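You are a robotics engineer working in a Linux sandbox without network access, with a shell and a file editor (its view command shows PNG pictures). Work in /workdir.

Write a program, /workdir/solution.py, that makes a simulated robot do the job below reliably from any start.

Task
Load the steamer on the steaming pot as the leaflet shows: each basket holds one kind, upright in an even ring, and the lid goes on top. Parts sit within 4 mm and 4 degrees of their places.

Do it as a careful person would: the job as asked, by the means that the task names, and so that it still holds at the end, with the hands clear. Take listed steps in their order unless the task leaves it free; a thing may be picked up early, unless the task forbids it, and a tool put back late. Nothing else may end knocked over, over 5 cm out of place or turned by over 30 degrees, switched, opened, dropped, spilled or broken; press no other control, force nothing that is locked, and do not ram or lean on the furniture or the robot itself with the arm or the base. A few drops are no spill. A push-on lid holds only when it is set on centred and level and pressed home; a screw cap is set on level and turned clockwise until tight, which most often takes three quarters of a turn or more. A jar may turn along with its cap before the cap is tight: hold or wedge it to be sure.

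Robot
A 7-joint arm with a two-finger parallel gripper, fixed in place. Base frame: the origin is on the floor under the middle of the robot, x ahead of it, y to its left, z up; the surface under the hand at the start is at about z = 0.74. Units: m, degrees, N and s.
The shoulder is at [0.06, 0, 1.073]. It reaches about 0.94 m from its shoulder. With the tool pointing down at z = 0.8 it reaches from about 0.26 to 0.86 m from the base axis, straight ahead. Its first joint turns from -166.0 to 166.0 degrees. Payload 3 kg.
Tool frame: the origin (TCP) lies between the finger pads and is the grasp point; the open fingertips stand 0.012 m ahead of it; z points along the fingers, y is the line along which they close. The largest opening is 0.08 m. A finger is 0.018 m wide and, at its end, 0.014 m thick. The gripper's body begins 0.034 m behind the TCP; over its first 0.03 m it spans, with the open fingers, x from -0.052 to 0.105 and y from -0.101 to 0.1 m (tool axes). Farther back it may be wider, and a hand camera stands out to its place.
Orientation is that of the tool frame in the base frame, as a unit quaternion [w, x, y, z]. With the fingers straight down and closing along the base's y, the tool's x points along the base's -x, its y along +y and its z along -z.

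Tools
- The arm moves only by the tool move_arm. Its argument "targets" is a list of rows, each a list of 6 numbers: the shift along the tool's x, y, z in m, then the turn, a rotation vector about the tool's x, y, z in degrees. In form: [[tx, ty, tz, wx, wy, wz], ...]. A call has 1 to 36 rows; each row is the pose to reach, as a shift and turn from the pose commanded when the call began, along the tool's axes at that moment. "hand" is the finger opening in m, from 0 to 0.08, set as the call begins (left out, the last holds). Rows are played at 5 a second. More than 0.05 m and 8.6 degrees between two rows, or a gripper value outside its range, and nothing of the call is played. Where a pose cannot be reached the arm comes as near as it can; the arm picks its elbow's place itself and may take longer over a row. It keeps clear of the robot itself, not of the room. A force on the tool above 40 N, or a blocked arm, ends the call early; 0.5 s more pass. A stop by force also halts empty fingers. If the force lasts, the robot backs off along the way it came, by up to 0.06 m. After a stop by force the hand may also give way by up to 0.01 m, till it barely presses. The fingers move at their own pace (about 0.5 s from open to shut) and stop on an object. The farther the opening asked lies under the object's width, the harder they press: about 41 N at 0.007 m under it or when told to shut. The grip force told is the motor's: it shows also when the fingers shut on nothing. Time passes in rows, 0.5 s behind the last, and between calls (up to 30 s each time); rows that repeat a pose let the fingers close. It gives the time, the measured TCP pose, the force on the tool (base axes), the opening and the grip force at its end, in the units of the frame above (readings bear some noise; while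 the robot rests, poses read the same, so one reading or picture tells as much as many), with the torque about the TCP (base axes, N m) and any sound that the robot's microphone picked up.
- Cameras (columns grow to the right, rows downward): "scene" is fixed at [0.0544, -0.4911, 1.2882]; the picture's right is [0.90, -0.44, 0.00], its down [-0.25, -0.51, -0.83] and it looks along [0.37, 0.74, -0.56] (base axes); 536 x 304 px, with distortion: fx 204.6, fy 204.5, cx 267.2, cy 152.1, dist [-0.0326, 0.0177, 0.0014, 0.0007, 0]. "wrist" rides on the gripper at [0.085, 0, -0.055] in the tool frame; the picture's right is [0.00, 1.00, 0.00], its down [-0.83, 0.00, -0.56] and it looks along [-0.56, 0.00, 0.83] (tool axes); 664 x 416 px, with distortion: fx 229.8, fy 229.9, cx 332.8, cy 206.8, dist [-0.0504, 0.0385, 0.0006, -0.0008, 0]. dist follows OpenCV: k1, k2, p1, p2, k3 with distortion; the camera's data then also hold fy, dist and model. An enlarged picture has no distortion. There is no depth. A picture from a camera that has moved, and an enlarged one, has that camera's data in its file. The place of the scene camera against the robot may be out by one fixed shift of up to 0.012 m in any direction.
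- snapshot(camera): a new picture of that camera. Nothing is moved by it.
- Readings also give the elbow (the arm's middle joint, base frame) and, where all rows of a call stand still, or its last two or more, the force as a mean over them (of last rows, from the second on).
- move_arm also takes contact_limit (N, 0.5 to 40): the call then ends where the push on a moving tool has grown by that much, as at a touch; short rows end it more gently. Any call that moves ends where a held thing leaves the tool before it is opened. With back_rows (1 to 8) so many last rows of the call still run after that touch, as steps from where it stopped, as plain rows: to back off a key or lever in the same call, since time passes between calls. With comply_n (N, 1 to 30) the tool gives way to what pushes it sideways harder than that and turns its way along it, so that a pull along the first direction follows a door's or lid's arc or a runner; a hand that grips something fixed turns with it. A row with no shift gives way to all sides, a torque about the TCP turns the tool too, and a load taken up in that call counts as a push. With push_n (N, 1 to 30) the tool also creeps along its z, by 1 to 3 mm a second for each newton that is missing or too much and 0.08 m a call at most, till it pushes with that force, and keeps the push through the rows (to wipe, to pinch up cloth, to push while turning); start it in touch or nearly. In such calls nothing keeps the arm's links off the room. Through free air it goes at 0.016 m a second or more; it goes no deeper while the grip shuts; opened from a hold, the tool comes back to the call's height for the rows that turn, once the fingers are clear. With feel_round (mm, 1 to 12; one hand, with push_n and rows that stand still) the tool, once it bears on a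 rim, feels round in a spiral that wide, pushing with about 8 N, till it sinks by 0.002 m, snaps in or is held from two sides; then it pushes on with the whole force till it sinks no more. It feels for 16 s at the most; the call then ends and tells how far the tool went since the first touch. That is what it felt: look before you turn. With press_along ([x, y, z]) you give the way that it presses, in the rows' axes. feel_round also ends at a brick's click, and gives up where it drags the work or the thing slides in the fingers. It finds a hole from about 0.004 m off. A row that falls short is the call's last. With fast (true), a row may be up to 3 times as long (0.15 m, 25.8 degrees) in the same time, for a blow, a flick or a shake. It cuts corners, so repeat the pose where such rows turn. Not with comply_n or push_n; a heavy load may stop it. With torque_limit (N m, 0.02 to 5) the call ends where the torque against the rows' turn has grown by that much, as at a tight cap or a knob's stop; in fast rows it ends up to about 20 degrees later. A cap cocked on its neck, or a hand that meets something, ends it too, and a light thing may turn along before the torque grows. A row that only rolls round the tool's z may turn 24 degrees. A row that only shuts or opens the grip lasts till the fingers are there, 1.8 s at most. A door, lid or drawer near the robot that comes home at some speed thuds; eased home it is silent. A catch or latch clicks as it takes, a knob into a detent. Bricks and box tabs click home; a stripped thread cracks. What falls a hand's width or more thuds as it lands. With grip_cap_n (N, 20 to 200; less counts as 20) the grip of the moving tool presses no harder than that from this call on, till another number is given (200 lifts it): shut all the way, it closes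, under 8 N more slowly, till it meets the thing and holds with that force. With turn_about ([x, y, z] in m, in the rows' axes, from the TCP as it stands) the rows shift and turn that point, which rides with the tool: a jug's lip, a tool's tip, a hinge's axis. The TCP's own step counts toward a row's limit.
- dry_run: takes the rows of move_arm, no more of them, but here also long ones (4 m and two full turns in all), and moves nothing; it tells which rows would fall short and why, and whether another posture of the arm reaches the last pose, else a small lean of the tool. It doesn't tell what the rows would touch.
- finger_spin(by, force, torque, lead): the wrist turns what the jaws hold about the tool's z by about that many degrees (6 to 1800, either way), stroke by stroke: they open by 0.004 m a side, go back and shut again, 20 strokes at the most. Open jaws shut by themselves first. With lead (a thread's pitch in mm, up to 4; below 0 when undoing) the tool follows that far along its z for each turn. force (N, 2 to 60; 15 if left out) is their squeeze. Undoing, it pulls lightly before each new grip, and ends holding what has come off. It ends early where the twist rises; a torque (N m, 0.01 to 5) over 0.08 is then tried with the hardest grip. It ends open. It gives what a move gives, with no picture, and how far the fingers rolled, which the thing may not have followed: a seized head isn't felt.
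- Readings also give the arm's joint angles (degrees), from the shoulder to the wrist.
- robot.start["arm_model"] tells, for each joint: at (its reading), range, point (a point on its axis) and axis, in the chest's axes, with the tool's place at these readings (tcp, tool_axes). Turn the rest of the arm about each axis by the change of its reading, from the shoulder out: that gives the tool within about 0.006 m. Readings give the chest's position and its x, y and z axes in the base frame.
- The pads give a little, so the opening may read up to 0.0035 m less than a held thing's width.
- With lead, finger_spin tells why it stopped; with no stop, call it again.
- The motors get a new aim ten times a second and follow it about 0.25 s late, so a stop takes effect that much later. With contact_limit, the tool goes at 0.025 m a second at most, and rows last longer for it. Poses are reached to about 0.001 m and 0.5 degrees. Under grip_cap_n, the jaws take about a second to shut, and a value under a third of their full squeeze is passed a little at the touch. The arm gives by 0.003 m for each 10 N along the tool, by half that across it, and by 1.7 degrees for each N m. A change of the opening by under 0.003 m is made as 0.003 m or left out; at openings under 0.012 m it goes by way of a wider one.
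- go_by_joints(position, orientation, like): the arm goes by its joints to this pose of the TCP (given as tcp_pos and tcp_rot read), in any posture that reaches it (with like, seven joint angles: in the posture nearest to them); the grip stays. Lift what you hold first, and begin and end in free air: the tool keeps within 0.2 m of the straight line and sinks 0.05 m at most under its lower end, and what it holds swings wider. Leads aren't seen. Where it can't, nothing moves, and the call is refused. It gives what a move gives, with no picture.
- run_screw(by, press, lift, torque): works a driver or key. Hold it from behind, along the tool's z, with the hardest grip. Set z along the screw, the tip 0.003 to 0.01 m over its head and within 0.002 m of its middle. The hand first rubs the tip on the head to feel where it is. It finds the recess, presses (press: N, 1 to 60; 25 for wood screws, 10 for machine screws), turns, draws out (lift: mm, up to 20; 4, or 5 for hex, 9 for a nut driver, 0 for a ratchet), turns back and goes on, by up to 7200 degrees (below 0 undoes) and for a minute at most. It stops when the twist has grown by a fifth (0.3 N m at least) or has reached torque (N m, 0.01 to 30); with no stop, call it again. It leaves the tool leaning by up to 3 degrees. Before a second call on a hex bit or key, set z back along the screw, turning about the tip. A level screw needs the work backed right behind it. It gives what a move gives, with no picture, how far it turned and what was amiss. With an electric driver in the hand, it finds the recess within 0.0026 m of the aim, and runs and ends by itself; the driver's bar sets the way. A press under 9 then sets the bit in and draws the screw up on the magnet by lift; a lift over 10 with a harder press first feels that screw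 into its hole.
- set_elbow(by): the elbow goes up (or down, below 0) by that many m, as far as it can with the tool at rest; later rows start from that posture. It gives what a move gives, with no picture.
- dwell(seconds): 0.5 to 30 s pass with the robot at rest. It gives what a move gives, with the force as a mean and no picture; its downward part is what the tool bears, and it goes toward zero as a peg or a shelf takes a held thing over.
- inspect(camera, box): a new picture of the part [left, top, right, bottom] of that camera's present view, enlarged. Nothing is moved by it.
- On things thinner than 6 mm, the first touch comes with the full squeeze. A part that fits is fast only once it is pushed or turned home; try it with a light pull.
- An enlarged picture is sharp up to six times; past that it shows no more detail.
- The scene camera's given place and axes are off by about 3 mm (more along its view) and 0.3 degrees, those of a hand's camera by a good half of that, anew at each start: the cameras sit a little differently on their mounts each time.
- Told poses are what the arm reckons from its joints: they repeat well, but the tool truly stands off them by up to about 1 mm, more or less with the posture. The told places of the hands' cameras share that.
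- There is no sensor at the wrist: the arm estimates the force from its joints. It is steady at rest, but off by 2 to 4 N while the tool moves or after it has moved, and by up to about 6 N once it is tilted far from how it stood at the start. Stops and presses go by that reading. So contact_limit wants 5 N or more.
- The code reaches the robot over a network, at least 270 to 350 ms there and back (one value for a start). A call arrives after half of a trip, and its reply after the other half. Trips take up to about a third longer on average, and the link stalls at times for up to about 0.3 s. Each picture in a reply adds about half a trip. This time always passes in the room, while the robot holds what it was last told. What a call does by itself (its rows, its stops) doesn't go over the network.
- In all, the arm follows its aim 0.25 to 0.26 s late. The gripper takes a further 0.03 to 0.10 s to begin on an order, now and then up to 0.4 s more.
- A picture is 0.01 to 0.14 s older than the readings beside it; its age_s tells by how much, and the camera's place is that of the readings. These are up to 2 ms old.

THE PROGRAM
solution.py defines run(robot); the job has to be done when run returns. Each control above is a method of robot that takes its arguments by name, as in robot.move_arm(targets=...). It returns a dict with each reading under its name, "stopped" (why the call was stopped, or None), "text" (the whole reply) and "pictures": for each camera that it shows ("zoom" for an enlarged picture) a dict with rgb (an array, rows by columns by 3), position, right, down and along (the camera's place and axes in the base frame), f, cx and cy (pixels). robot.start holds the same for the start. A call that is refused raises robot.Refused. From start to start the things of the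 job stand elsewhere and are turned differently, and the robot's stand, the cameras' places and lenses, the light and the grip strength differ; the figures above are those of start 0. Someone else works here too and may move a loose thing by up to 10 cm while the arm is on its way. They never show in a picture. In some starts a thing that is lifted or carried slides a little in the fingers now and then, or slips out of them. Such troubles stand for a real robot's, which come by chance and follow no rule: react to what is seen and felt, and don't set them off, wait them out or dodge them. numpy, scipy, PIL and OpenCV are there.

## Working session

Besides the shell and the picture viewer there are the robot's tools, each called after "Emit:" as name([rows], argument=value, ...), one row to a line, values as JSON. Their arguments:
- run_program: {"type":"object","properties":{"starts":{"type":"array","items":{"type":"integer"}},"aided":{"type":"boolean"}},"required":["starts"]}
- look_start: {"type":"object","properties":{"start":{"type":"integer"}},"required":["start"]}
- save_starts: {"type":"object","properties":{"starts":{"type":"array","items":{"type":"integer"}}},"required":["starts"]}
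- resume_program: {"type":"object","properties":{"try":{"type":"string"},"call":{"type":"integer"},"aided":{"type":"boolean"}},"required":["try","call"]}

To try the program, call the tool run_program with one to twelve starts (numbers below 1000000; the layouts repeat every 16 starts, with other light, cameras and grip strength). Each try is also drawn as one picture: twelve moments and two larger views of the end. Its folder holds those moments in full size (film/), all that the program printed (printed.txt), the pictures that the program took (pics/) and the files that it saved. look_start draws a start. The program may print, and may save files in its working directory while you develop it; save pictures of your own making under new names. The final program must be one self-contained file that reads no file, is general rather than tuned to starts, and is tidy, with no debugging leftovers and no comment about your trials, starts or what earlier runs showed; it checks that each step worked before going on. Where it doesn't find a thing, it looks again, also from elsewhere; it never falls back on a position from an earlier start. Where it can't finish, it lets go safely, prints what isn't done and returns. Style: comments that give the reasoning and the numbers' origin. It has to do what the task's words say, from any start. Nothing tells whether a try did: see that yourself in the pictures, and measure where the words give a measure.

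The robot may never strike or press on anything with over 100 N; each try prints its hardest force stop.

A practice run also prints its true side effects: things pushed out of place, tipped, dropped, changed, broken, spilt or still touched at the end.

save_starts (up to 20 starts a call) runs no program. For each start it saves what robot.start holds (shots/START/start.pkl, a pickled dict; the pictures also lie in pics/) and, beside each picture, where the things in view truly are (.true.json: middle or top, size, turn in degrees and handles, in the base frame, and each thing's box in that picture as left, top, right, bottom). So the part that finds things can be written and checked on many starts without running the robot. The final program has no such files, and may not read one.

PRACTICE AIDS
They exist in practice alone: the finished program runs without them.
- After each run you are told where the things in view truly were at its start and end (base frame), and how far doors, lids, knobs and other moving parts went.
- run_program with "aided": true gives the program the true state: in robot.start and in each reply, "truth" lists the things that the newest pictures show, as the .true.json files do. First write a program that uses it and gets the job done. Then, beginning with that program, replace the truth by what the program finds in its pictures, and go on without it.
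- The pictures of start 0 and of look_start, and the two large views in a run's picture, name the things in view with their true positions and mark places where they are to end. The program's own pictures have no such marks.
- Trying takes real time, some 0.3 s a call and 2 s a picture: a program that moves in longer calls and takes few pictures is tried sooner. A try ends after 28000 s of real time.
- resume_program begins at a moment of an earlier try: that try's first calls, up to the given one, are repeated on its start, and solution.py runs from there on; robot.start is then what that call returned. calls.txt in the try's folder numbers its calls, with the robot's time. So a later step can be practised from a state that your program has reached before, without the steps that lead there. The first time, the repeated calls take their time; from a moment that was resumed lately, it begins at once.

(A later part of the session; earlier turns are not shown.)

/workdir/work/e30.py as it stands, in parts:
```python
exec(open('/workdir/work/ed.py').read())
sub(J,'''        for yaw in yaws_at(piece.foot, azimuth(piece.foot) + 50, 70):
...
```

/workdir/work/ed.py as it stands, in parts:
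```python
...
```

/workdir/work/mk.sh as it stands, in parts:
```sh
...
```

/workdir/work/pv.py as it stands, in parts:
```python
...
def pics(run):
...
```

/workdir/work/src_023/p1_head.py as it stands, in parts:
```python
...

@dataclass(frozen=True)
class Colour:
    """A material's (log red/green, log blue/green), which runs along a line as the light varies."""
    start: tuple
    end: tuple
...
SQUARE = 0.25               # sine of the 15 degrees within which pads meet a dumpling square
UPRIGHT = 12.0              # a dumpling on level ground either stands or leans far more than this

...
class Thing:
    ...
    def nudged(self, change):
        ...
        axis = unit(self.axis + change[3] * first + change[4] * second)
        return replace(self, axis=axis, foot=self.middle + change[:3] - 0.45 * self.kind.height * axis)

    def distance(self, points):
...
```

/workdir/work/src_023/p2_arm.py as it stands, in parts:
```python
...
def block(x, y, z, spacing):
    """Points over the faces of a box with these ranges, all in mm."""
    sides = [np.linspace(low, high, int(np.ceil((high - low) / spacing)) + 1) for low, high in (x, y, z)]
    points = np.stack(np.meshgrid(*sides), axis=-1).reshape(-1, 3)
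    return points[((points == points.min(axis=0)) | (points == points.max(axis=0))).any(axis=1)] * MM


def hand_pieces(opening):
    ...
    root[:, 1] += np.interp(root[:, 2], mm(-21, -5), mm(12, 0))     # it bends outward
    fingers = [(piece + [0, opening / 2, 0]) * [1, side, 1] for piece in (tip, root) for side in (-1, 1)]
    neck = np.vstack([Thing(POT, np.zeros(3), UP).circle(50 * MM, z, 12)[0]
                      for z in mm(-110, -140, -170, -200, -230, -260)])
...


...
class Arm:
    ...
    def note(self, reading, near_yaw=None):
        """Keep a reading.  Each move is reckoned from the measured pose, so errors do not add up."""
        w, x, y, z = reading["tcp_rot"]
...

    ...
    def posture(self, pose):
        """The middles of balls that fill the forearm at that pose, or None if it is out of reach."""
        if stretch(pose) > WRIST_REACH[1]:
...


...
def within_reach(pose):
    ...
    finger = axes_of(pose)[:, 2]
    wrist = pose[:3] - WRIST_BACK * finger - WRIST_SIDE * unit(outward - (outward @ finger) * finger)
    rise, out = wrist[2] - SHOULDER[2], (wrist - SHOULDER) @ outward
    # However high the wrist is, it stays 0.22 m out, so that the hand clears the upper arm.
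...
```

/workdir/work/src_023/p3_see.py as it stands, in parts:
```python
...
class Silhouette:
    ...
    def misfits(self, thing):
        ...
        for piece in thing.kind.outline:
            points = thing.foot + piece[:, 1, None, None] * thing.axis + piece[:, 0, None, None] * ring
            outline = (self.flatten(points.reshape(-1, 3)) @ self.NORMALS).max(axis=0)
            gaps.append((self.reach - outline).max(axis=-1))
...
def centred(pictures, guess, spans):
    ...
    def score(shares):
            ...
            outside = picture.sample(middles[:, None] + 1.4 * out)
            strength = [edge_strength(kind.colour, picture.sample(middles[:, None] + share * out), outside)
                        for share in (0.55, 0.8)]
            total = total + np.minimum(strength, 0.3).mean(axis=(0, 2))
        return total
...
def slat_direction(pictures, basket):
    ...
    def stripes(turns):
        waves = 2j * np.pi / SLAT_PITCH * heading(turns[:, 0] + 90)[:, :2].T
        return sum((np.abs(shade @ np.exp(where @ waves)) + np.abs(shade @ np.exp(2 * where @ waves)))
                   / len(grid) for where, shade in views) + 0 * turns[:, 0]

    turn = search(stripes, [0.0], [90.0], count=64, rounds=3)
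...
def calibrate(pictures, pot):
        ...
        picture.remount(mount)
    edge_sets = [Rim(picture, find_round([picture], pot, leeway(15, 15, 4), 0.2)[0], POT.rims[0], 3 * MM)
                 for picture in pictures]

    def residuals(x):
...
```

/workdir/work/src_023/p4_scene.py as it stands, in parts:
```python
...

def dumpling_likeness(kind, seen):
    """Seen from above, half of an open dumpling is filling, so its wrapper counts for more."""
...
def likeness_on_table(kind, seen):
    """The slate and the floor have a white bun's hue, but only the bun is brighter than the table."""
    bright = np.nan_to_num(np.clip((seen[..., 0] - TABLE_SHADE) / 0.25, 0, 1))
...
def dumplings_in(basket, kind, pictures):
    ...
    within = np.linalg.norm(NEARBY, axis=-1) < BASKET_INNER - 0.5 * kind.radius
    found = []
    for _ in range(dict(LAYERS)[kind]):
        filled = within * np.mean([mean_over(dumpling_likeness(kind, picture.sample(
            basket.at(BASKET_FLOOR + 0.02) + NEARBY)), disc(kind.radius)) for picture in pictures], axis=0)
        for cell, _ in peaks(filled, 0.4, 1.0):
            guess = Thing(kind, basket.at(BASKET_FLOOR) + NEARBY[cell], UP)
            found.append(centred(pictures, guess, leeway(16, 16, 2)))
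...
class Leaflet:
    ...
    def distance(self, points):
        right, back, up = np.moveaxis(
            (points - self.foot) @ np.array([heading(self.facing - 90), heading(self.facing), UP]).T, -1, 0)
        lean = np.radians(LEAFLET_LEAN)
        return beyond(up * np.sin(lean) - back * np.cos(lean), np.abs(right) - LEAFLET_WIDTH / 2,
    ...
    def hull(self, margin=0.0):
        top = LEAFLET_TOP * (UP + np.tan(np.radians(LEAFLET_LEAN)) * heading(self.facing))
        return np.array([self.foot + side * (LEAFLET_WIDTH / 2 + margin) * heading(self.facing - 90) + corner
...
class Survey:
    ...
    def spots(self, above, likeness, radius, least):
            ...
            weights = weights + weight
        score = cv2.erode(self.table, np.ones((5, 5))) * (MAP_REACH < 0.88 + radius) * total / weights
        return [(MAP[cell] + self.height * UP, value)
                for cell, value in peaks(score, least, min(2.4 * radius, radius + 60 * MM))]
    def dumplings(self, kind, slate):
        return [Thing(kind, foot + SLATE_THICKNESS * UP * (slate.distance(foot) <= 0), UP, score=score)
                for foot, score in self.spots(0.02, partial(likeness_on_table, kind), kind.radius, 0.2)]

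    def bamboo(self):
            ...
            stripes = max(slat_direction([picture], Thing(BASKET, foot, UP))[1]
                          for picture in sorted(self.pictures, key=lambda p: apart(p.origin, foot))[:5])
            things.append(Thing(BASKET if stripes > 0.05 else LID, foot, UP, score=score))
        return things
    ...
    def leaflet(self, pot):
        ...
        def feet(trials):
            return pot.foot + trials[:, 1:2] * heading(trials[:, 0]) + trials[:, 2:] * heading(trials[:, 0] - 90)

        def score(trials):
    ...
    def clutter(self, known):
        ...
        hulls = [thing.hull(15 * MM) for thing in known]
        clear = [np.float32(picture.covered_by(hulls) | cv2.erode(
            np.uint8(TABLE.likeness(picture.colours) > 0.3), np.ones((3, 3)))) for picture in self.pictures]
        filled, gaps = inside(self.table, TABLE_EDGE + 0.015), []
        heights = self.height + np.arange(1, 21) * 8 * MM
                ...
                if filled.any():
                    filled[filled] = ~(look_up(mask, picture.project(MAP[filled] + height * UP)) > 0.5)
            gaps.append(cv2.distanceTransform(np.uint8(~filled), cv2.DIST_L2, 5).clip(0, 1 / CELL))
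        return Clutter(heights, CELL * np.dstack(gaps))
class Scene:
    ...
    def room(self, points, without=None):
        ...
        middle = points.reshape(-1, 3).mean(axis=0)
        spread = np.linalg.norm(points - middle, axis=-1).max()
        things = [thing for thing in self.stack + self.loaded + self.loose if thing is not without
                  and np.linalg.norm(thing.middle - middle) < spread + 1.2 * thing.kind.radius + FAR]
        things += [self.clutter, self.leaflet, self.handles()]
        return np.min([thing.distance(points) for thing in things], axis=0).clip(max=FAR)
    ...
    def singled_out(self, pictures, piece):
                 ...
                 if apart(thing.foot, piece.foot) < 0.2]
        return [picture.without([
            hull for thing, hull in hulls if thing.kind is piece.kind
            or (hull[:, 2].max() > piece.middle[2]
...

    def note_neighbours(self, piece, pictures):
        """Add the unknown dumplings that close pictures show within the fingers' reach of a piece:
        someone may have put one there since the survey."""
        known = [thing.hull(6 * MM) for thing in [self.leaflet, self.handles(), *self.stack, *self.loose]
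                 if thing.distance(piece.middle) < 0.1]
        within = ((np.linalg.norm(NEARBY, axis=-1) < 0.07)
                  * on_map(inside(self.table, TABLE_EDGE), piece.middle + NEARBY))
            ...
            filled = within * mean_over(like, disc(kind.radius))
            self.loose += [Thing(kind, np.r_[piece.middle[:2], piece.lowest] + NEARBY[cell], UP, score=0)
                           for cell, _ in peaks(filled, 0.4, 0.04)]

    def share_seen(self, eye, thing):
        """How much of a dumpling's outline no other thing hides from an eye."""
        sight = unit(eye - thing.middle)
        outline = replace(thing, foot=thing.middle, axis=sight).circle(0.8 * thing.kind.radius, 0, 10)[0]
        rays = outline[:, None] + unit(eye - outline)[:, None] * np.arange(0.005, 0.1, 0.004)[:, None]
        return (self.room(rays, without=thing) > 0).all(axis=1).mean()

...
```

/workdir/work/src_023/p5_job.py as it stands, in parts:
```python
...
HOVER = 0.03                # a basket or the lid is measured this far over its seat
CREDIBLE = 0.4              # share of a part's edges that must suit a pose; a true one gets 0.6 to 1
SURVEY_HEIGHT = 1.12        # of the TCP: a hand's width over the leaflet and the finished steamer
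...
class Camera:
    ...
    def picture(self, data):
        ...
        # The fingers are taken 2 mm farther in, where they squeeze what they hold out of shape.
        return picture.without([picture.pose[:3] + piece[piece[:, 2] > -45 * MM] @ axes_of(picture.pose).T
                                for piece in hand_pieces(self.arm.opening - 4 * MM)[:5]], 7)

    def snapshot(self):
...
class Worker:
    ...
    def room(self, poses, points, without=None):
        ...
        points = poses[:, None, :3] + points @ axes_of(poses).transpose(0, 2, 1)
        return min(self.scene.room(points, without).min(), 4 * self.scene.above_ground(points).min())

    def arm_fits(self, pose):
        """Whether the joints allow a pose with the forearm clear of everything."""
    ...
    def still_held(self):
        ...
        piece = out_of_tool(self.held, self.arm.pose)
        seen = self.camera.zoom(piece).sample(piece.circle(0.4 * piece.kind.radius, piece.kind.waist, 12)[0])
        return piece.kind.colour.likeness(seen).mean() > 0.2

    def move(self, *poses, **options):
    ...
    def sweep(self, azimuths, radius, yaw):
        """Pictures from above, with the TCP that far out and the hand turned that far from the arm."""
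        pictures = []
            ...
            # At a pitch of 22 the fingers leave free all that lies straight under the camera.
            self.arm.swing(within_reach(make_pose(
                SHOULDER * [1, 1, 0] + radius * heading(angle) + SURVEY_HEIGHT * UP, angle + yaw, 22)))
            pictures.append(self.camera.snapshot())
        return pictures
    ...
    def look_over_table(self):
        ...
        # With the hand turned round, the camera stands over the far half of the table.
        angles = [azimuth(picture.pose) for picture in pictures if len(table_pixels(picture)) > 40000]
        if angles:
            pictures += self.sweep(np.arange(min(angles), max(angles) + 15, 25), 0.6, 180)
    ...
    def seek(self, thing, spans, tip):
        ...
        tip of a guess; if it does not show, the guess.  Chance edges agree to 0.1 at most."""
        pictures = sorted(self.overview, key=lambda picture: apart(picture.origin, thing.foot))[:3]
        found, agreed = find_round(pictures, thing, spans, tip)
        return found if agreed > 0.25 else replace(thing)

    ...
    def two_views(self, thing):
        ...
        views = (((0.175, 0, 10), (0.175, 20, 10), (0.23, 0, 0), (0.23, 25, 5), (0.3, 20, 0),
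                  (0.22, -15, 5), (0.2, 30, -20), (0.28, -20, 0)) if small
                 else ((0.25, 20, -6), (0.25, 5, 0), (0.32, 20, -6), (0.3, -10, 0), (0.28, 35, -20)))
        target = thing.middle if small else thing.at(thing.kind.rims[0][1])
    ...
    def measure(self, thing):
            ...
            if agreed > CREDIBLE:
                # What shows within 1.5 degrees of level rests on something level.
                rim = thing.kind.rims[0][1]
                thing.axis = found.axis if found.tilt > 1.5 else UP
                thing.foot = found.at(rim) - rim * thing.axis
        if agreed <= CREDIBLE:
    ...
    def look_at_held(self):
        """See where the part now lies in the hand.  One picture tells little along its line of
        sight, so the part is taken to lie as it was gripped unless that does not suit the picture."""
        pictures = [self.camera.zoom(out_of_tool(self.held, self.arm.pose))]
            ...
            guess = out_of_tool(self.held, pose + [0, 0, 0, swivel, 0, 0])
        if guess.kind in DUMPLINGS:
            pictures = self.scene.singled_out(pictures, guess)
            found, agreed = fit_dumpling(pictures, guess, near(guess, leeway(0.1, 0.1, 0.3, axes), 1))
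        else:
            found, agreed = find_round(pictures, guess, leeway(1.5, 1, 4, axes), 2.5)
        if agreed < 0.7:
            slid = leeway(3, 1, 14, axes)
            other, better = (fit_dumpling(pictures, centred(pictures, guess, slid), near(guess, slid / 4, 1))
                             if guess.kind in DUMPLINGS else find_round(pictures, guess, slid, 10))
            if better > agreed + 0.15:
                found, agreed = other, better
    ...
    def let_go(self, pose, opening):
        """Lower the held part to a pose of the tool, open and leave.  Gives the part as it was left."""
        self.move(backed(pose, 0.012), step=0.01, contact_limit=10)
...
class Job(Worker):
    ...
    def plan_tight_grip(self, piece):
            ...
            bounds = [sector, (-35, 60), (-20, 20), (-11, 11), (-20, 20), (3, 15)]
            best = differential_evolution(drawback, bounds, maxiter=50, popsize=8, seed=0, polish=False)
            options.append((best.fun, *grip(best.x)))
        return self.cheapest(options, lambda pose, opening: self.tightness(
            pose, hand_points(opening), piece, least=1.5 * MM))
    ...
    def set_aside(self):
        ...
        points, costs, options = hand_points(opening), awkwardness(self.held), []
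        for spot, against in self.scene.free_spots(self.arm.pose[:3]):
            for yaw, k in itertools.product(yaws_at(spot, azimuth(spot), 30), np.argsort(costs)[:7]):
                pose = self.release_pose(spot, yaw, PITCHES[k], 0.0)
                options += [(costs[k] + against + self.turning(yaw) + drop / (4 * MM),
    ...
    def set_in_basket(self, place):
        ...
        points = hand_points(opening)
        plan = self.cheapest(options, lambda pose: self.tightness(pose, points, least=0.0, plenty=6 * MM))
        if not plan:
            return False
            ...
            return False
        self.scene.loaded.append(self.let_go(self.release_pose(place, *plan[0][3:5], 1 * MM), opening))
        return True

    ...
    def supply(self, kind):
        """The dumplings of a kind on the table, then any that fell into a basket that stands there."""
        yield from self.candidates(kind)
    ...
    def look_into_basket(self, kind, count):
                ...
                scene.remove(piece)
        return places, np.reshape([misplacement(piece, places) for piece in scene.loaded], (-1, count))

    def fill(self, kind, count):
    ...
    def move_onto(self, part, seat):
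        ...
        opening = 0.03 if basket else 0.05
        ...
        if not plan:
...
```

```bash
cd /workdir && cat > work/e31.py <<'EOF'
exec(open('/workdir/work/ed.py').read())
sub(H,'''        return replace(self, axis=axis, foot=self.middle + change[:3] - 0.45 * self.kind.height * axis)
''','''        foot = self.middle + change[:3] - 0.45 * self.kind.height * axis
        return replace(self, axis=axis, foot=foot)
''')
sub(A,'''    sides = [np.linspace(low, high, int(np.ceil((high - low) / spacing)) + 1) for low, high in (x, y, z)]
''','''    sides = [np.linspace(low, high, int(np.ceil((high - low) / spacing)) + 1)
             for low, high in (x, y, z)]
''')
sub(A,'''    return points[((points == points.min(axis=0)) | (points == points.max(axis=0))).any(axis=1)] * MM
''','''    outermost = (points == points.min(axis=0)) | (points == points.max(axis=0))
    return points[outermost.any(axis=1)] * MM
''')
sub(A,'''[1, side, 1] for piece in (tip, root) for side in (-1, 1)]''','''[1, side, 1]
               for piece in (tip, root) for side in (-1, 1)]''')
sub(A,'''"""Keep a reading.  Each move is reckoned from the measured pose, so errors do not add up."""''','''"""Keep a reading.  Moves are reckoned from the measured pose, so errors do not add up."""''')
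sub(A,'''"""The middles of balls that fill the forearm at that pose, or None if it is out of reach."""''','''"""The middles of balls that fill the forearm at a pose, or None if it is out of reach."""''')
sub(A,'''    wrist = pose[:3] - WRIST_BACK * finger - WRIST_SIDE * unit(outward - (outward @ finger) * finger)
''','''    sideways = unit(outward - (outward @ finger) * finger)
    wrist = pose[:3] - WRIST_BACK * finger - WRIST_SIDE * sideways
''')
sub(S,'''            points = thing.foot + piece[:, 1, None, None] * thing.axis + piece[:, 0, None, None] * ring
''','''            radii, heights = piece.T[..., None, None]
            points = thing.at(heights) + radii * ring
''')
sub(S,'''            strength = [edge_strength(kind.colour, picture.sample(middles[:, None] + share * out), outside)
                        for share in (0.55, 0.8)]
''','''            faces = [picture.sample(middles[:, None] + share * out) for share in (0.55, 0.8)]
            strength = [edge_strength(kind.colour, face, outside) for face in faces]
''')
sub(S,'''        return sum((np.abs(shade @ np.exp(where @ waves)) + np.abs(shade @ np.exp(2 * where @ waves)))
                   / len(grid) for where, shade in views) + 0 * turns[:, 0]
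''','''        return sum((np.abs(shade @ np.exp(harmonic * where @ waves)) / len(grid)
                    for where, shade in views for harmonic in (1, 2)), np.zeros(len(turns)))
''')
sub(S,'''    edge_sets = [Rim(picture, find_round([picture], pot, leeway(15, 15, 4), 0.2)[0], POT.rims[0], 3 * MM)
                 for picture in pictures]
''','''    edge_sets = [Rim(picture, find_round([picture], pot, leeway(15, 15, 4), 0.2)[0],
                     POT.rims[0], 3 * MM) for picture in pictures]
''')
sub(C,'''"""The slate and the floor have a white bun's hue, but only the bun is brighter than the table."""''','''"""The slate and the floor have a white bun's hue, but the bun is brighter than the table."""''')
sub(C,'''    found = []
    for _ in range(dict(LAYERS)[kind]):
        filled = within * np.mean([mean_over(dumpling_likeness(kind, picture.sample(
            basket.at(BASKET_FLOOR + 0.02) + NEARBY)), disc(kind.radius)) for picture in pictures], axis=0)
        for cell, _ in peaks(filled, 0.4, 1.0):
''','''    plane, found = basket.at(BASKET_FLOOR + 0.02) + NEARBY, []
    for _ in range(dict(LAYERS)[kind]):
        like = np.mean([dumpling_likeness(kind, view.sample(plane)) for view in pictures], axis=0)
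        for cell, _ in peaks(within * mean_over(like, disc(kind.radius)), 0.4, 1.0):
''')
sub(C,'''        right, back, up = np.moveaxis(
            (points - self.foot) @ np.array([heading(self.facing - 90), heading(self.facing), UP]).T, -1, 0)
''','''        axes = np.array([heading(self.facing - 90), heading(self.facing), UP])
        right, back, up = np.moveaxis((points - self.foot) @ axes.T, -1, 0)
''')
between(C,'''        top = LEAFLET_TOP * (UP +''','''

@dataclass
class Clutter''','''        right, back = heading(self.facing - 90), heading(self.facing)
        top = LEAFLET_TOP * (UP + np.tan(np.radians(LEAFLET_LEAN)) * back)
        corners = (-margin * back, top + margin * UP, top * [1, 1, 0])
        return np.array([self.foot + side * (LEAFLET_WIDTH / 2 + margin) * right + corner
                         for side in (-1, 1) for corner in corners])
''')
sub(C,'''        score = cv2.erode(self.table, np.ones((5, 5))) * (MAP_REACH < 0.88 + radius) * total / weights
''','''        in_reach = cv2.erode(self.table, np.ones((5, 5))) * (MAP_REACH < 0.88 + radius)
        score = in_reach * total / weights
''')
sub(C,'''        return [Thing(kind, foot + SLATE_THICKNESS * UP * (slate.distance(foot) <= 0), UP, score=score)
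                for foot, score in self.spots(0.02, partial(likeness_on_table, kind), kind.radius, 0.2)]
''','''        spots = self.spots(0.02, partial(likeness_on_table, kind), kind.radius, 0.2)
        return [Thing(kind, foot + SLATE_THICKNESS * UP * (slate.distance(foot) <= 0), UP,
                      score=score) for foot, score in spots]
''')
sub(C,'''                          for picture in sorted(self.pictures, key=lambda p: apart(p.origin, foot))[:5])
''','''                          for picture in taken_nearest(self.pictures, foot, 5))
''')
sub(C,'''def dumpling_likeness(kind, seen):''','''def taken_nearest(pictures, point, count):
    return sorted(pictures, key=lambda picture: apart(picture.origin, point))[:count]


def dumpling_likeness(kind, seen):''')
sub(J,'''        pictures = sorted(self.overview, key=lambda picture: apart(picture.origin, thing.foot))[:3]
        found, agreed = find_round(pictures, thing, spans, tip)
''','''        found, agreed = find_round(taken_nearest(self.overview, thing.foot, 3), thing, spans, tip)
''')
sub(C,'''            return pot.foot + trials[:, 1:2] * heading(trials[:, 0]) + trials[:, 2:] * heading(trials[:, 0] - 90)
''','''            facing, behind, aside = trials[:, 0], trials[:, 1:2], trials[:, 2:]
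            return pot.foot + behind * heading(facing) + aside * heading(facing - 90)
''')
sub(C,'''        clear = [np.float32(picture.covered_by(hulls) | cv2.erode(
            np.uint8(TABLE.likeness(picture.colours) > 0.3), np.ones((3, 3)))) for picture in self.pictures]
''','''        clear = [np.float32(cv2.erode(np.uint8(TABLE.likeness(picture.colours) > 0.3), None)
                            | picture.covered_by(hulls)) for picture in self.pictures]
''')
sub(C,'''                    filled[filled] = ~(look_up(mask, picture.project(MAP[filled] + height * UP)) > 0.5)
''','''                    through = look_up(mask, picture.project(MAP[filled] + height * UP)) > 0.5
                    filled[filled] = ~through
''')
sub(C,'''        spread = np.linalg.norm(points - middle, axis=-1).max()
        things = [thing for thing in self.stack + self.loaded + self.loose if thing is not without
                  and np.linalg.norm(thing.middle - middle) < spread + 1.2 * thing.kind.radius + FAR]
''','''        reach = np.linalg.norm(points - middle, axis=-1).max() + FAR
        things = [thing for thing in self.stack + self.loaded + self.loose if thing is not without
                  and np.linalg.norm(thing.middle - middle) < reach + 1.2 * thing.kind.radius]
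''')
between(C,'''        return [picture.without([
            hull for thing, hull in hulls if''','''
    def note_neighbours''','''
        def before(hull, eye):
            return (hull[:, 2].max() > piece.middle[2]
                    and (hull.mean(axis=0) - piece.middle)[:2] @ (eye - piece.middle)[:2] > 0)

        return [picture.without([hull for thing, hull in hulls
                                 if thing.kind is piece.kind or before(hull, picture.origin)], 2)
                for picture in pictures]
''')
sub(C,'''        known = [thing.hull(6 * MM) for thing in [self.leaflet, self.handles(), *self.stack, *self.loose]
                 if thing.distance(piece.middle) < 0.1]
''','''        things = [self.leaflet, self.handles(), *self.stack, *self.loose]
        known = [thing.hull(6 * MM) for thing in things if thing.distance(piece.middle) < 0.1]
''')
sub(C,'''            self.loose += [Thing(kind, np.r_[piece.middle[:2], piece.lowest] + NEARBY[cell], UP, score=0)
                           for cell, _ in peaks(filled, 0.4, 0.04)]
''','''            self.loose += [Thing(kind, np.r_[piece.middle[:2], piece.lowest] + NEARBY[cell], UP,
                                 score=0) for cell, _ in peaks(filled, 0.4, 0.04)]
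''')
sub(C,'''        sight = unit(eye - thing.middle)
        outline = replace(thing, foot=thing.middle, axis=sight).circle(0.8 * thing.kind.radius, 0, 10)[0]
        rays = outline[:, None] + unit(eye - outline)[:, None] * np.arange(0.005, 0.1, 0.004)[:, None]
''','''        facing = replace(thing, foot=thing.middle, axis=unit(eye - thing.middle))
        outline = facing.circle(0.8 * thing.kind.radius, 0, 10)[0][:, None]
        rays = outline + unit(eye - outline) * np.arange(0.005, 0.1, 0.004)[:, None]
''')
sub(J,"# share of a part's edges that must suit a pose; a true one gets 0.6 to 1","# share of a part's edges that must suit a pose; a true one has 0.6 to 1")
sub(J,'''        return picture.without([picture.pose[:3] + piece[piece[:, 2] > -45 * MM] @ axes_of(picture.pose).T
                                for piece in hand_pieces(self.arm.opening - 4 * MM)[:5]], 7)
''','''        front = [piece[piece[:, 2] > -45 * MM] @ axes_of(picture.pose).T
                 for piece in hand_pieces(self.arm.opening - 4 * MM)[:5]]
        return picture.without([picture.pose[:3] + piece for piece in front], 7)
''')
sub(J,'''        return min(self.scene.room(points, without).min(), 4 * self.scene.above_ground(points).min())
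''','''        return min(self.scene.room(points, without).min(),
                   4 * self.scene.above_ground(points).min())
''')
sub(J,'''        seen = self.camera.zoom(piece).sample(piece.circle(0.4 * piece.kind.radius, piece.kind.waist, 12)[0])
        return piece.kind.colour.likeness(seen).mean() > 0.2
''','''        core = piece.circle(0.4 * piece.kind.radius, piece.kind.waist, 12)[0]
        return piece.kind.colour.likeness(self.camera.zoom(piece).sample(core)).mean() > 0.2
''')
sub(J,'''"""Pictures from above, with the TCP that far out and the hand turned that far from the arm."""''','''"""Pictures from above, with the TCP that far out and the hand at that yaw to the arm."""''')
sub(J,'''            self.arm.swing(within_reach(make_pose(
                SHOULDER * [1, 1, 0] + radius * heading(angle) + SURVEY_HEIGHT * UP, angle + yaw, 22)))
''','''            position = SHOULDER * [1, 1, 0] + radius * heading(angle) + SURVEY_HEIGHT * UP
            self.arm.swing(within_reach(make_pose(position, angle + yaw, 22)))
''')
sub(J,'''        angles = [azimuth(picture.pose) for picture in pictures if len(table_pixels(picture)) > 40000]
''','''        angles = [azimuth(view.pose) for view in pictures if len(table_pixels(view)) > 40000]
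''')
sub(J,'''                  (0.22, -15, 5), (0.2, 30, -20), (0.28, -20, 0)) if small
                 else ((0.25, 20, -6),''','''                  (0.22, -15, 5), (0.2, 30, -20), (0.28, -20, 0)) if small else
                 ((0.25, 20, -6),''')
sub(J,'''        sight, so the part is taken to lie as it was gripped unless that does not suit the picture."""''','''        sight, so the part is taken to lie as it was gripped unless the picture says otherwise."""''')
sub(J,'''            found, agreed = fit_dumpling(pictures, guess, near(guess, leeway(0.1, 0.1, 0.3, axes), 1))
''','''            found, agreed = fit_dumpling(pictures, guess,
                                         near(guess, leeway(0.1, 0.1, 0.3, axes), 1))
''')
sub(J,'''            other, better = (fit_dumpling(pictures, centred(pictures, guess, slid), near(guess, slid / 4, 1))
                             if guess.kind in DUMPLINGS else find_round(pictures, guess, slid, 10))
''','''            if guess.kind in DUMPLINGS:
                other, better = fit_dumpling(pictures, centred(pictures, guess, slid),
                                             near(guess, slid / 4, 1))
            else:
                other, better = find_round(pictures, guess, slid, 10)
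''')
sub(J,'''"""Lower the held part to a pose of the tool, open and leave.  Gives the part as it was left."""''','''"""Lower the hand to a pose, open it and leave.  Gives the part as it was left."""''')
sub(J,'''            best = differential_evolution(drawback, bounds, maxiter=50, popsize=8, seed=0, polish=False)
''','''            best = differential_evolution(drawback, bounds, maxiter=50, popsize=8, seed=0,
                                          polish=False)
''')
sub(J,'''        for spot, against in self.scene.free_spots(self.arm.pose[:3]):
            for yaw, k in itertools.product(yaws_at(spot, azimuth(spot), 30), np.argsort(costs)[:7]):
''','''        best_pitches = np.argsort(costs)[:7]
        for spot, against in self.scene.free_spots(self.arm.pose[:3]):
            for yaw, k in itertools.product(yaws_at(spot, azimuth(spot), 30), best_pitches):
''')
sub(J,'''        plan = self.cheapest(options, lambda pose: self.tightness(pose, points, least=0.0, plenty=6 * MM))
''','''        plan = self.cheapest(options, partial(self.tightness, points=points, least=0.0,
                                              plenty=6 * MM))
''')
sub(J,'''        self.scene.loaded.append(self.let_go(self.release_pose(place, *plan[0][3:5], 1 * MM), opening))
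''','''        pose = self.release_pose(place, *plan[0][3:5], 1 * MM)
        self.scene.loaded.append(self.let_go(pose, opening))
''')
sub(J,'''"""The dumplings of a kind on the table, then any that fell into a basket that stands there."""''','''"""The dumplings of a kind on the table, then any that fell into a spare basket."""''')
sub(J,'''        return places, np.reshape([misplacement(piece, places) for piece in scene.loaded], (-1, count))
''','''        errors = [misplacement(piece, places) for piece in scene.loaded]
        return places, np.reshape(errors, (-1, count))
''')
between(J,'''        points, options = hand_points(opening), []
        for yaw, side in''','''        plan = self.cheapest(options, lambda *poses''','''        points, options = hand_points(opening), []
        lean = Rotation.from_rotvec(np.cross(UP, part.axis)).as_matrix()
        # A basket's slats suit at every half turn; the lid has no turn of its own.
        turn, period = (seat.turn - part.turn, 180) if basket else (0.0, 30)
        for yaw, side in itertools.product(yaws_at(part.foot, 0, 10), (-1, 1) if basket else (0,)):
            axes = lean @ axes_of(make_pose(UP, yaw))
            grip = pose_from(part.at(WALL_GRIP[1] if basket else KNOB_GRIP)
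                             + side * WALL_GRIP[0] * axes[:, 1], axes, yaw)
            for end in yaws_at(seat.foot, yaw + turn, period):
                options.append((self.turning(yaw) + abs(end - yaw) / 200, grip,
                                self.seating_pose(part, grip, seat, end - yaw)))
''')
sub(J,'''        pose = self.seating_pose(part, self.arm.pose, seat, wrap(seat.turn - part.turn, 180) * basket)
''','''        turn = wrap(seat.turn - part.turn, 180) if basket else 0.0
        pose = self.seating_pose(part, self.arm.pose, seat, turn)
''')
between(J,'''            # A third of the 4 mm and 4 degrees allowed''','''                scene.remove(part)
                scene.stack.append''','''            # A third of the 4 mm and 4 degrees allowed, since the dumplings' errors come on top.
            slack = 1.3 if attempt < 3 else 2.5
            skew = wrap(part.turn - seat.turn, 180) if kind is BASKET else 0.0
            if (apart(part.foot, seat.foot) < slack * MM and abs(skew) < slack
                    and abs(part.foot[2] - seat.foot[2]) < 2.5 * MM and part.tilt < 1.5):
                part.turn = seat.turn + skew
''')
EOF
python3 work/e31.py && awk 'length>100 {print FILENAME":"FNR": "length": "$0}' src/*.py; sh work/mk.sh; cat work/h.py; python3 work/t17.py 023_start10 1,2 2>&1 | tail -9; cat work/t26.py; timeout 200 python3 work/t26.py 023_start8:0,1
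```

```text
2139 solution.py
import sys,pickle,time,glob,os; sys.path.insert(0,'/workdir/work')
from show import sheet
for _f in sorted(glob.glob('/workdir/src/p*.py')): exec(compile(open(_f).read(),_f,'exec'))
np.set_printoptions(precision=2,suppress=True,linewidth=200)
KIND={k:v for k,v in [('steaming pot',POT),('bamboo basket',BASKET),('white bun',WHITE),('round green dumpling',GREEN),('open yellow dumpling',YELLOW)]}
def load(s,run='010'):
    log,things=pickle.load(open('/workdir/runs/%s_start%s/log.pkl'%(run,s),'rb'))
    for l in log: l['P']=Picture(l['pic'],l['pose'])
    f=np.vstack([l['P'].colours.reshape(-1,3) for l in log if l['tag']=='survey']); d=f[:,2]-f[:,1]
    cast=np.median(f[d>0.65*np.percentile(d,95)],0)[1:]-TABLE_HUE
    for l in log: l['P'].colours[...,1:]-=cast.astype(np.float32)
    return log,list(things.values())
def truth_thing(t):
    k=KIND.get(t['name'],LID); return Thing(k,np.array(t['centre'])-k.height/2*UP,UP.copy(),t['yaw'])
def draw(rgb,P,t,col=(255,0,0)):
    im=np.ascontiguousarray(rgb).copy()
    for r,h,_ in t.kind.rims:
        for p in P.project(t.circle(r,h,90)[0]): cv2.circle(im,tuple(int(round(v)) for v in p),1,col,-1)
    for piece in t.kind.outline:
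        pts=P.project(np.vstack([t.circle(r,h,36)[0] for r,h in piece])); cv2.polylines(im,[cv2.convexHull((pts*16).astype(np.int32))],True,col,1,cv2.LINE_AA,4)
    if t.kind.outline: cv2.line(im,*[tuple(int(v) for v in P.project(t.at(h))) for h in (0,t.kind.height)],(0,0,255),1)
    return im
STARTS=[0,1,3,5,6,9,10,14]
10 p44 w 0.9s [-0.1  0.5  0.7] t0 a0.81 d3 [-0.1  0.6  0.8] t0 a0.68 d3
10 p52 w 1.5s [-0.3  0.2  1.4] t0 a0.99 d1 [-0.3 -0.1  1.2] t0 a0.96 d4 [-0.5  0.1  1.4] t0 a0.88 d3
10 p60 w 1.9s [0.2 0.2 1.2] t0 a0.96 d1 [-0.4  0.9  0.9] t0 a0.92 d2 [-0.   0.4  0.8] t0 a0.83 d4 [0.1 0.6 0.9] t0 a0.75 d2
10 p70 g 0.0s 
10 p82 g 0.4s [ 0.1  0.7 -1. ] t0 a0.86 d2
10 p94 g 0.9s [-0.4  0.5 -0.9] t0 a0.88 d1 [-0.2 -1.4  0.5] t9 a0.93 d1
10 p104 g 1.6s [-0.2  0.6 -0.2] t0 a0.93 d1 [-0.9  0.2 -0.9] t0 a0.81 d3 [-0.2  0.9 -0.6] t0 a0.79 d1
10 p124 g 1.4s [-1.2 -0.2 -0.1] t0 a0.90 d2 [0.  0.3 0.7] t0 a0.96 d1 [-0.4  0.5 -0.3] t0 a0.83 d1
10 p134 g 2.2s [-0.1  0.7  0.6] t0 a0.89 d1 [-0.2  0.3 -0.4] t0 a0.96 d2 [-0.4  0.5 -0.6] t0 a0.72 d1 [-1.1 -0.1 -0.7] t0 a0.72 d3
exec(open('/workdir/work/w.py').read())
import sys
for arg in sys.argv[1:]:
    name,ks=arg.split(':')
    for k in map(int,ks.split(',')):
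        mount,p,pot,nb=head(name,k); R=Run(name,mount); P=sweep_pics(R,p); st=stack_of(pot,nb)
        sv=Survey([q.without([t.hull(.003) for t in st if nb]) for q in P],pot.foot[2]); sl=sv.slate(); bam=sv.bamboo()
        large=[sv.leaflet(pot),*st,*bam]
        D=[x for kd in DUMPLINGS for x in sv.dumplings(kd,sl) if min(t.distance(x.middle) for t in large)>.4*kd.radius]
        good=[x for x in D if x.score>.62]
        print(name,k,nb,'bamboo',' '.join('%.2f'%t.score for t in bam),'| plain',''.join(x.kind.name[0] for x in good),'min %.2f'%min([x.score for x in good]+[9]),'|',' '.join('%s(%.0f,%.0f)%.2f/%.0f'%(x.kind.name[0],*x.foot[:2]*1e3,x.score,1e3*min([apart(x.foot,g.foot) for g in good]+[9])) for x in D if x.score<=.62),flush=True)
023_start8 0 0 bamboo 0.88 0.79 0.73 0.71 | plain wwwwggggyy min 0.67 | w(640,-528)0.23/328 w(492,-660)0.21/146 y(140,-720)0.55/70 y(384,-240)0.48/113 y(32,-628)0.43/90
023_start8 1 2 bamboo 0.88 0.67 | plain gggyy min 0.66 | w(492,-664)0.27/138 w(640,-524)0.21/340 y(144,-720)0.59/111 y(36,-628)0.58/86 y(384,-240)0.54/113
```

```bash
cd /workdir && for r in runs/01[89]* runs/02[03]*; do echo $r $(grep -m1 SURVEY $r/dev.txt | grep -o 'yaw .*' | head -1) '|' $(grep 'measure lid' $r/dev.txt | grep -o 'yaw .*' | tr '\n' ' '); done; grep -A12 -m1 'measure lid' runs/023_start8/dev.txt | cut -c1-200
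```

```text
runs/018_start0 yaw -90.0 |
runs/018_start5 yaw -48.0 |
runs/018_start6 yaw -46.0 |
runs/018_start9 yaw -45.0 |
runs/019_start1 yaw -96.0 |
runs/019_start2 yaw -43.0 |
runs/019_start6 yaw -46.0 |
runs/019_start9 yaw -45.0 |
runs/020_start2 yaw -43.0 |
runs/020_start3 yaw -45.0 |
runs/023_start10 yaw -45.0 |
runs/023_start8 yaw -133.0 |
1396.2 c739 p247 measure lid [668.5 -78.1 737.9] tilt 0.0 turn 0.0 ag 0.97 
1400.9 c743 p248  confirm lid ag 1.00
1405.0 c745 p249  confirm lid ag 0.88
1410.6 c748 p249  took [668.5 -78.1 786.9  40.    0.    0. ] open 50 gap 27.9 F 25.0 Fs [25.5, 24.8] mid [-0.6 -0.1 23.1] J [-25.2, 30.2, 18.5, 112.9, -14.9, 39.3, -37.4]
1415.7 c750 p250  confirm basket+held ag 1.00
1417.4 c752 p251  held: mid [-0.1  0.3 22.5] axis [ -0.3  -0.2 -57.3] lid [ 463.4 -425.4  965.7] tilt 0.2 turn 0.2 ag 0.88 F 25.3 
1424.7 c757 p251  let go [ 463.2 -426.7  983.8   40.    -0.3   -0.2] lid [ 463.9 -426.2  935.3] tilt 0.4 turn 0.1 
1432.0 c761 p253 measure lid [ 464.1 -426.6  933.6] tilt 1.5 turn 0.1 ag 0.96 
1435.1 c764 p254  confirm lid ag 0.96
1439.2 c766 p255  confirm lid ag 0.87
1444.8 c769 p255  took [ 465.  -425.7  982.6  -90.    -1.1   -1. ] open 50 gap 27.2 F 24.9 Fs [24.7, 24.9] mid [ 1.1  0.3 23.3] J [-46.1, 8.1, 0.3, 111.7, -2.0, 60.2, 45.3]
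1446.1 c771 p256  confirm basket+held ag 0.92
1448.0 c773 p257  held: mid [-0.5  0.5 22.7] axis [ -0.9  -1.3 -57.3] lid [ 464.4 -426.6  965.3] tilt 2.0 turn 0.2 ag 0.89 F 24.8 
```

```bash
cd /workdir && tail -5 runs/023_start8/dev.txt | cut -c1-200; grep -h 'lid' runs/0{18,19,20,23}_start*/dev.txt | grep -E 'measure|STACK' | cut -c1-120; python3 - <<'EOF'
import json,glob
for s in range(16):
    for f in glob.glob(f'/workdir/shots/{s}/pics/*scene*.true.json')+glob.glob(f'/workdir/shots/{s}/*scene*.true.json'):
        T=json.load(open(f)); T=T if isinstance(T,list) else T.get('things',T)
        print(s,[(t['name'][-6:],t.get('yaw')) for t in T if any(k in t['name'] for k in('lid','pot','basket'))])
EOF
```

```text
1446.1 c771 p256  confirm basket+held ag 0.92
1448.0 c773 p257  held: mid [-0.5  0.5 22.7] axis [ -0.9  -1.3 -57.3] lid [ 464.4 -426.6  965.3] tilt 2.0 turn 0.2 ag 0.89 F 24.8 
1455.5 c778 p257  let go [ 463.3 -425.6  984.   -90.    -0.9   -1.3] lid [ 462.9 -426.4  935. ] tilt 0.1 turn 0.3 
1463.0 c782 p259 measure lid [ 463.6 -425.9  933.8] tilt 0.0 turn 0.3 ag 0.99 
1463.0 c782 p259 STACKED [  0.3   0.4 194.4] turn -47.2
1300.9 c680 p204 measure lid [507.9 425.1 738.8] tilt 0.0 turn 0.0 ag 1.00 
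1335.9 c701 p209 measure lid [579.7  30.7 934.3] tilt 0.0 turn -0.3 ag 0.88 
1171.5 c646 p191 measure lid [-54.3 559.6 739.5] tilt 0.0 turn 0.0 ag 1.00 
1205.4 c666 p196 measure lid [351.8 383.7 934.3] tilt 0.0 turn 0.1 ag 0.87 
1522.1 c793 p258 measure lid [397.5 439.6 739.3] tilt 0.0 turn 0.0 ag 1.00 
1558.1 c814 p263 measure lid [557.1  16.2 935.3] tilt 0.0 turn -0.0 ag 0.93 
1587.0 c833 p268 measure lid [555.9  17.6 935.3] tilt 0.0 turn -0.6 ag 0.97 
1272.7 c684 p213 measure lid [ 68.8 619.1 738.6] tilt 0.0 turn 0.0 ag 0.97 
1350.9 c731 p231 measure lid [ 67.3 616.6 738.9] tilt 0.0 turn 0.0 ag 0.99 
1385.4 c752 p236 measure lid [462.3 425.3 934.4] tilt 0.0 turn 0.7 ag 0.96 
1157.6 c603 p183 measure lid [ 14.1 610.7 738.8] tilt 0.0 turn 0.0 ag 0.98 
1193.1 c623 p188 measure lid [388.7 432.  934.4] tilt 0.0 turn 0.0 ag 0.93 
1094.4 c573 p185 measure lid [-49.2 648.5 738. ] tilt 0.0 turn 0.0 ag 0.97 
1132.0 c595 p191 measure lid [346.8 450.2 933.8] tilt 1.5 turn 0.0 ag 0.87 
1164.4 c616 p197 measure lid [346.  450.1 933.9] tilt 0.0 turn -0.0 ag 0.99 
1305.1 c675 p219 measure lid [ 39.7 651.2 738.3] tilt 0.0 turn 0.0 ag 0.99 
1342.9 c697 p225 measure lid [432.7 475.  933.7] tilt 0.0 turn -0.0 ag 0.87 
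1088.5 c565 p190 measure lid [ 57.7 661.6 738. ] tilt 0.0 turn 0.0 ag 0.99 
1126.4 c588 p196 measure lid [457.1 478.2 933.7] tilt 0.0 turn 0.0 ag 0.88 
1396.2 c739 p247 measure lid [668.5 -78.1 737.9] tilt 0.0 turn 0.0 ag 0.97 
1432.0 c761 p253 measure lid [ 464.1 -426.6  933.6] tilt 1.5 turn 0.1 ag 0.96 
1463.0 c782 p259 measure lid [ 463.6 -425.9  933.8] tilt 0.0 turn 0.3 ag 0.99 
0 [('ng pot', -90.0), ('basket', -93.0), ('basket', -103.0), ('basket', -10.0)]
1 [('ng pot', -96.0), ('basket', -85.0), ('basket', -22.0), ('basket', -9.0)]
2 [('ng pot', -43.0), ('basket', -48.0), ('basket', 42.0), ('basket', 32.0)]
3 [('ng pot', -45.0), ('basket', -43.0), ('basket', 102.0), ('basket', 36.0)]
4 [('ng pot', -46.0), ('basket', -48.0), ('basket', 25.0), ('basket', 34.0)]
5 [('ng pot', -48.0), ('basket', -46.0), ('basket', 26.0), ('basket', 41.0)]
6 [('ng pot', -46.0), ('basket', -45.0), ('basket', -5.0), ('basket', 45.0)]
7 [('ng pot', -54.0), ('basket', -48.0), ('basket', 118.0), ('basket', 33.0)]
8 [('ng pot', -133.0), ('basket', -134.0), ('basket', -4.0), ('basket', -53.0)]
9 [('ng pot', -45.0), ('basket', -45.0), ('basket', -4.0), ('basket', 35.0)]
10 [('ng pot', -45.0), ('basket', -45.0), ('basket', 117.0), ('basket', 33.0)]
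11 [('ng pot', -42.0), ('basket', -47.0), ('basket', 69.0), ('basket', 42.0)]
12 [('ng pot', -41.0), ('basket', -40.0), ('basket', 47.0), ('basket', 35.0)]
13 [('ng pot', -45.0), ('basket', -44.0), ('basket', -19.0), ('basket', 36.0)]
14 [('ng pot', 136.0), ('basket', -45.0), ('basket', 133.0), ('basket', 38.0)]
15 [('ng pot', -42.0), ('basket', -41.0), ('basket', -132.0), ('basket', 35.0)]
```

```bash
cd /workdir && python3 - <<'EOF'
import cv2,sys,numpy as np
sys.path.insert(0,'work')
from pv import pics
F=pics('023_start8'); G=pics('023_start10')
ims=[cv2.imread(x) for x in (F[246],F[258],G[189],'work/panel8_wide.png','work/panel9.png','work/panel10.png')]
ims=[cv2.resize(i,(600,int(600*i.shape[0]/i.shape[1]))) for i in ims]
ims=[np.pad(i[:420],((0,max(0,420-i.shape[0])),(0,0),(0,0))) for i in ims]
cv2.imwrite('work/a.png',np.vstack([np.hstack(ims[:3]),np.hstack(ims[3:])]))
EOF
```

```text
(no output)
```

View /workdir/work/a.png

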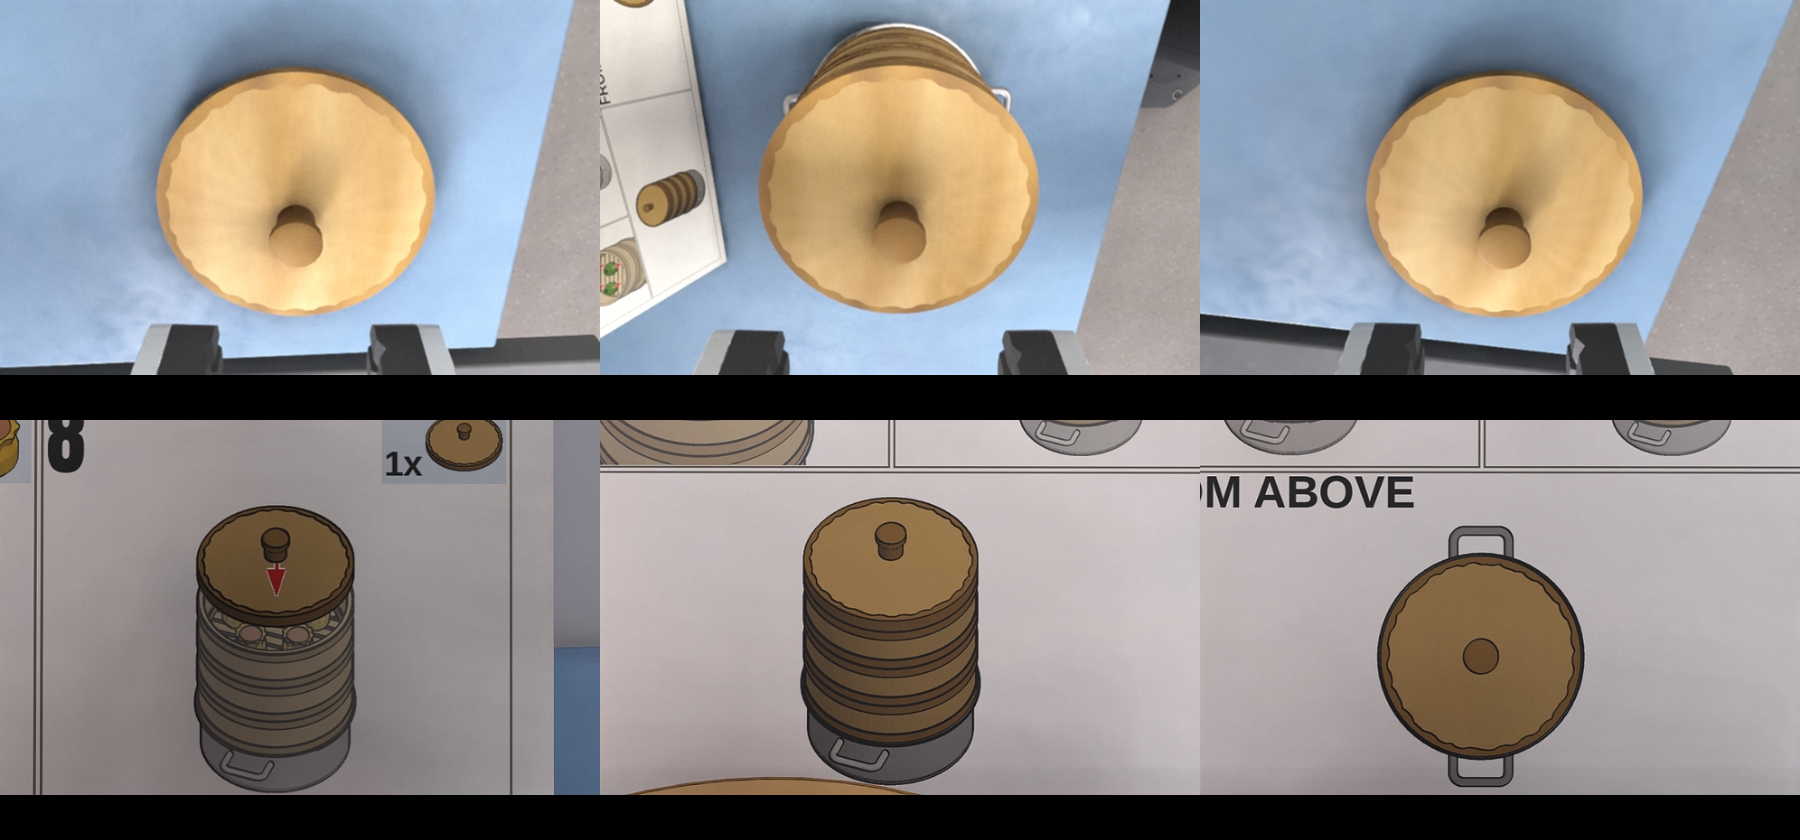

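```bash
cd /workdir && cat > work/e32.py <<'EOF'
exec(open('/workdir/work/ed.py').read())
sub(J,'''                # What shows within 1.5 degrees of level rests on something level.
                rim = thing.kind.rims[0][1]
                thing.axis = found.axis if found.tilt > 1.5 else UP
''','''                rim = thing.kind.rims[0][1]
                thing.axis = found.axis if found.tilt > LEVEL else UP
''')
sub(J,"and part.tilt < 1.5):","and part.tilt < LEVEL):")
sub(H,'''UPRIGHT = 12.0 ''','''LEVEL = 2.0                 # with its foot ring on the rim of its seat, a part leans by 3 or more
UPRIGHT = 12.0 ''')
EOF
python3 work/e32.py; sh work/mk.sh
```

```text
2139 solution.py
```

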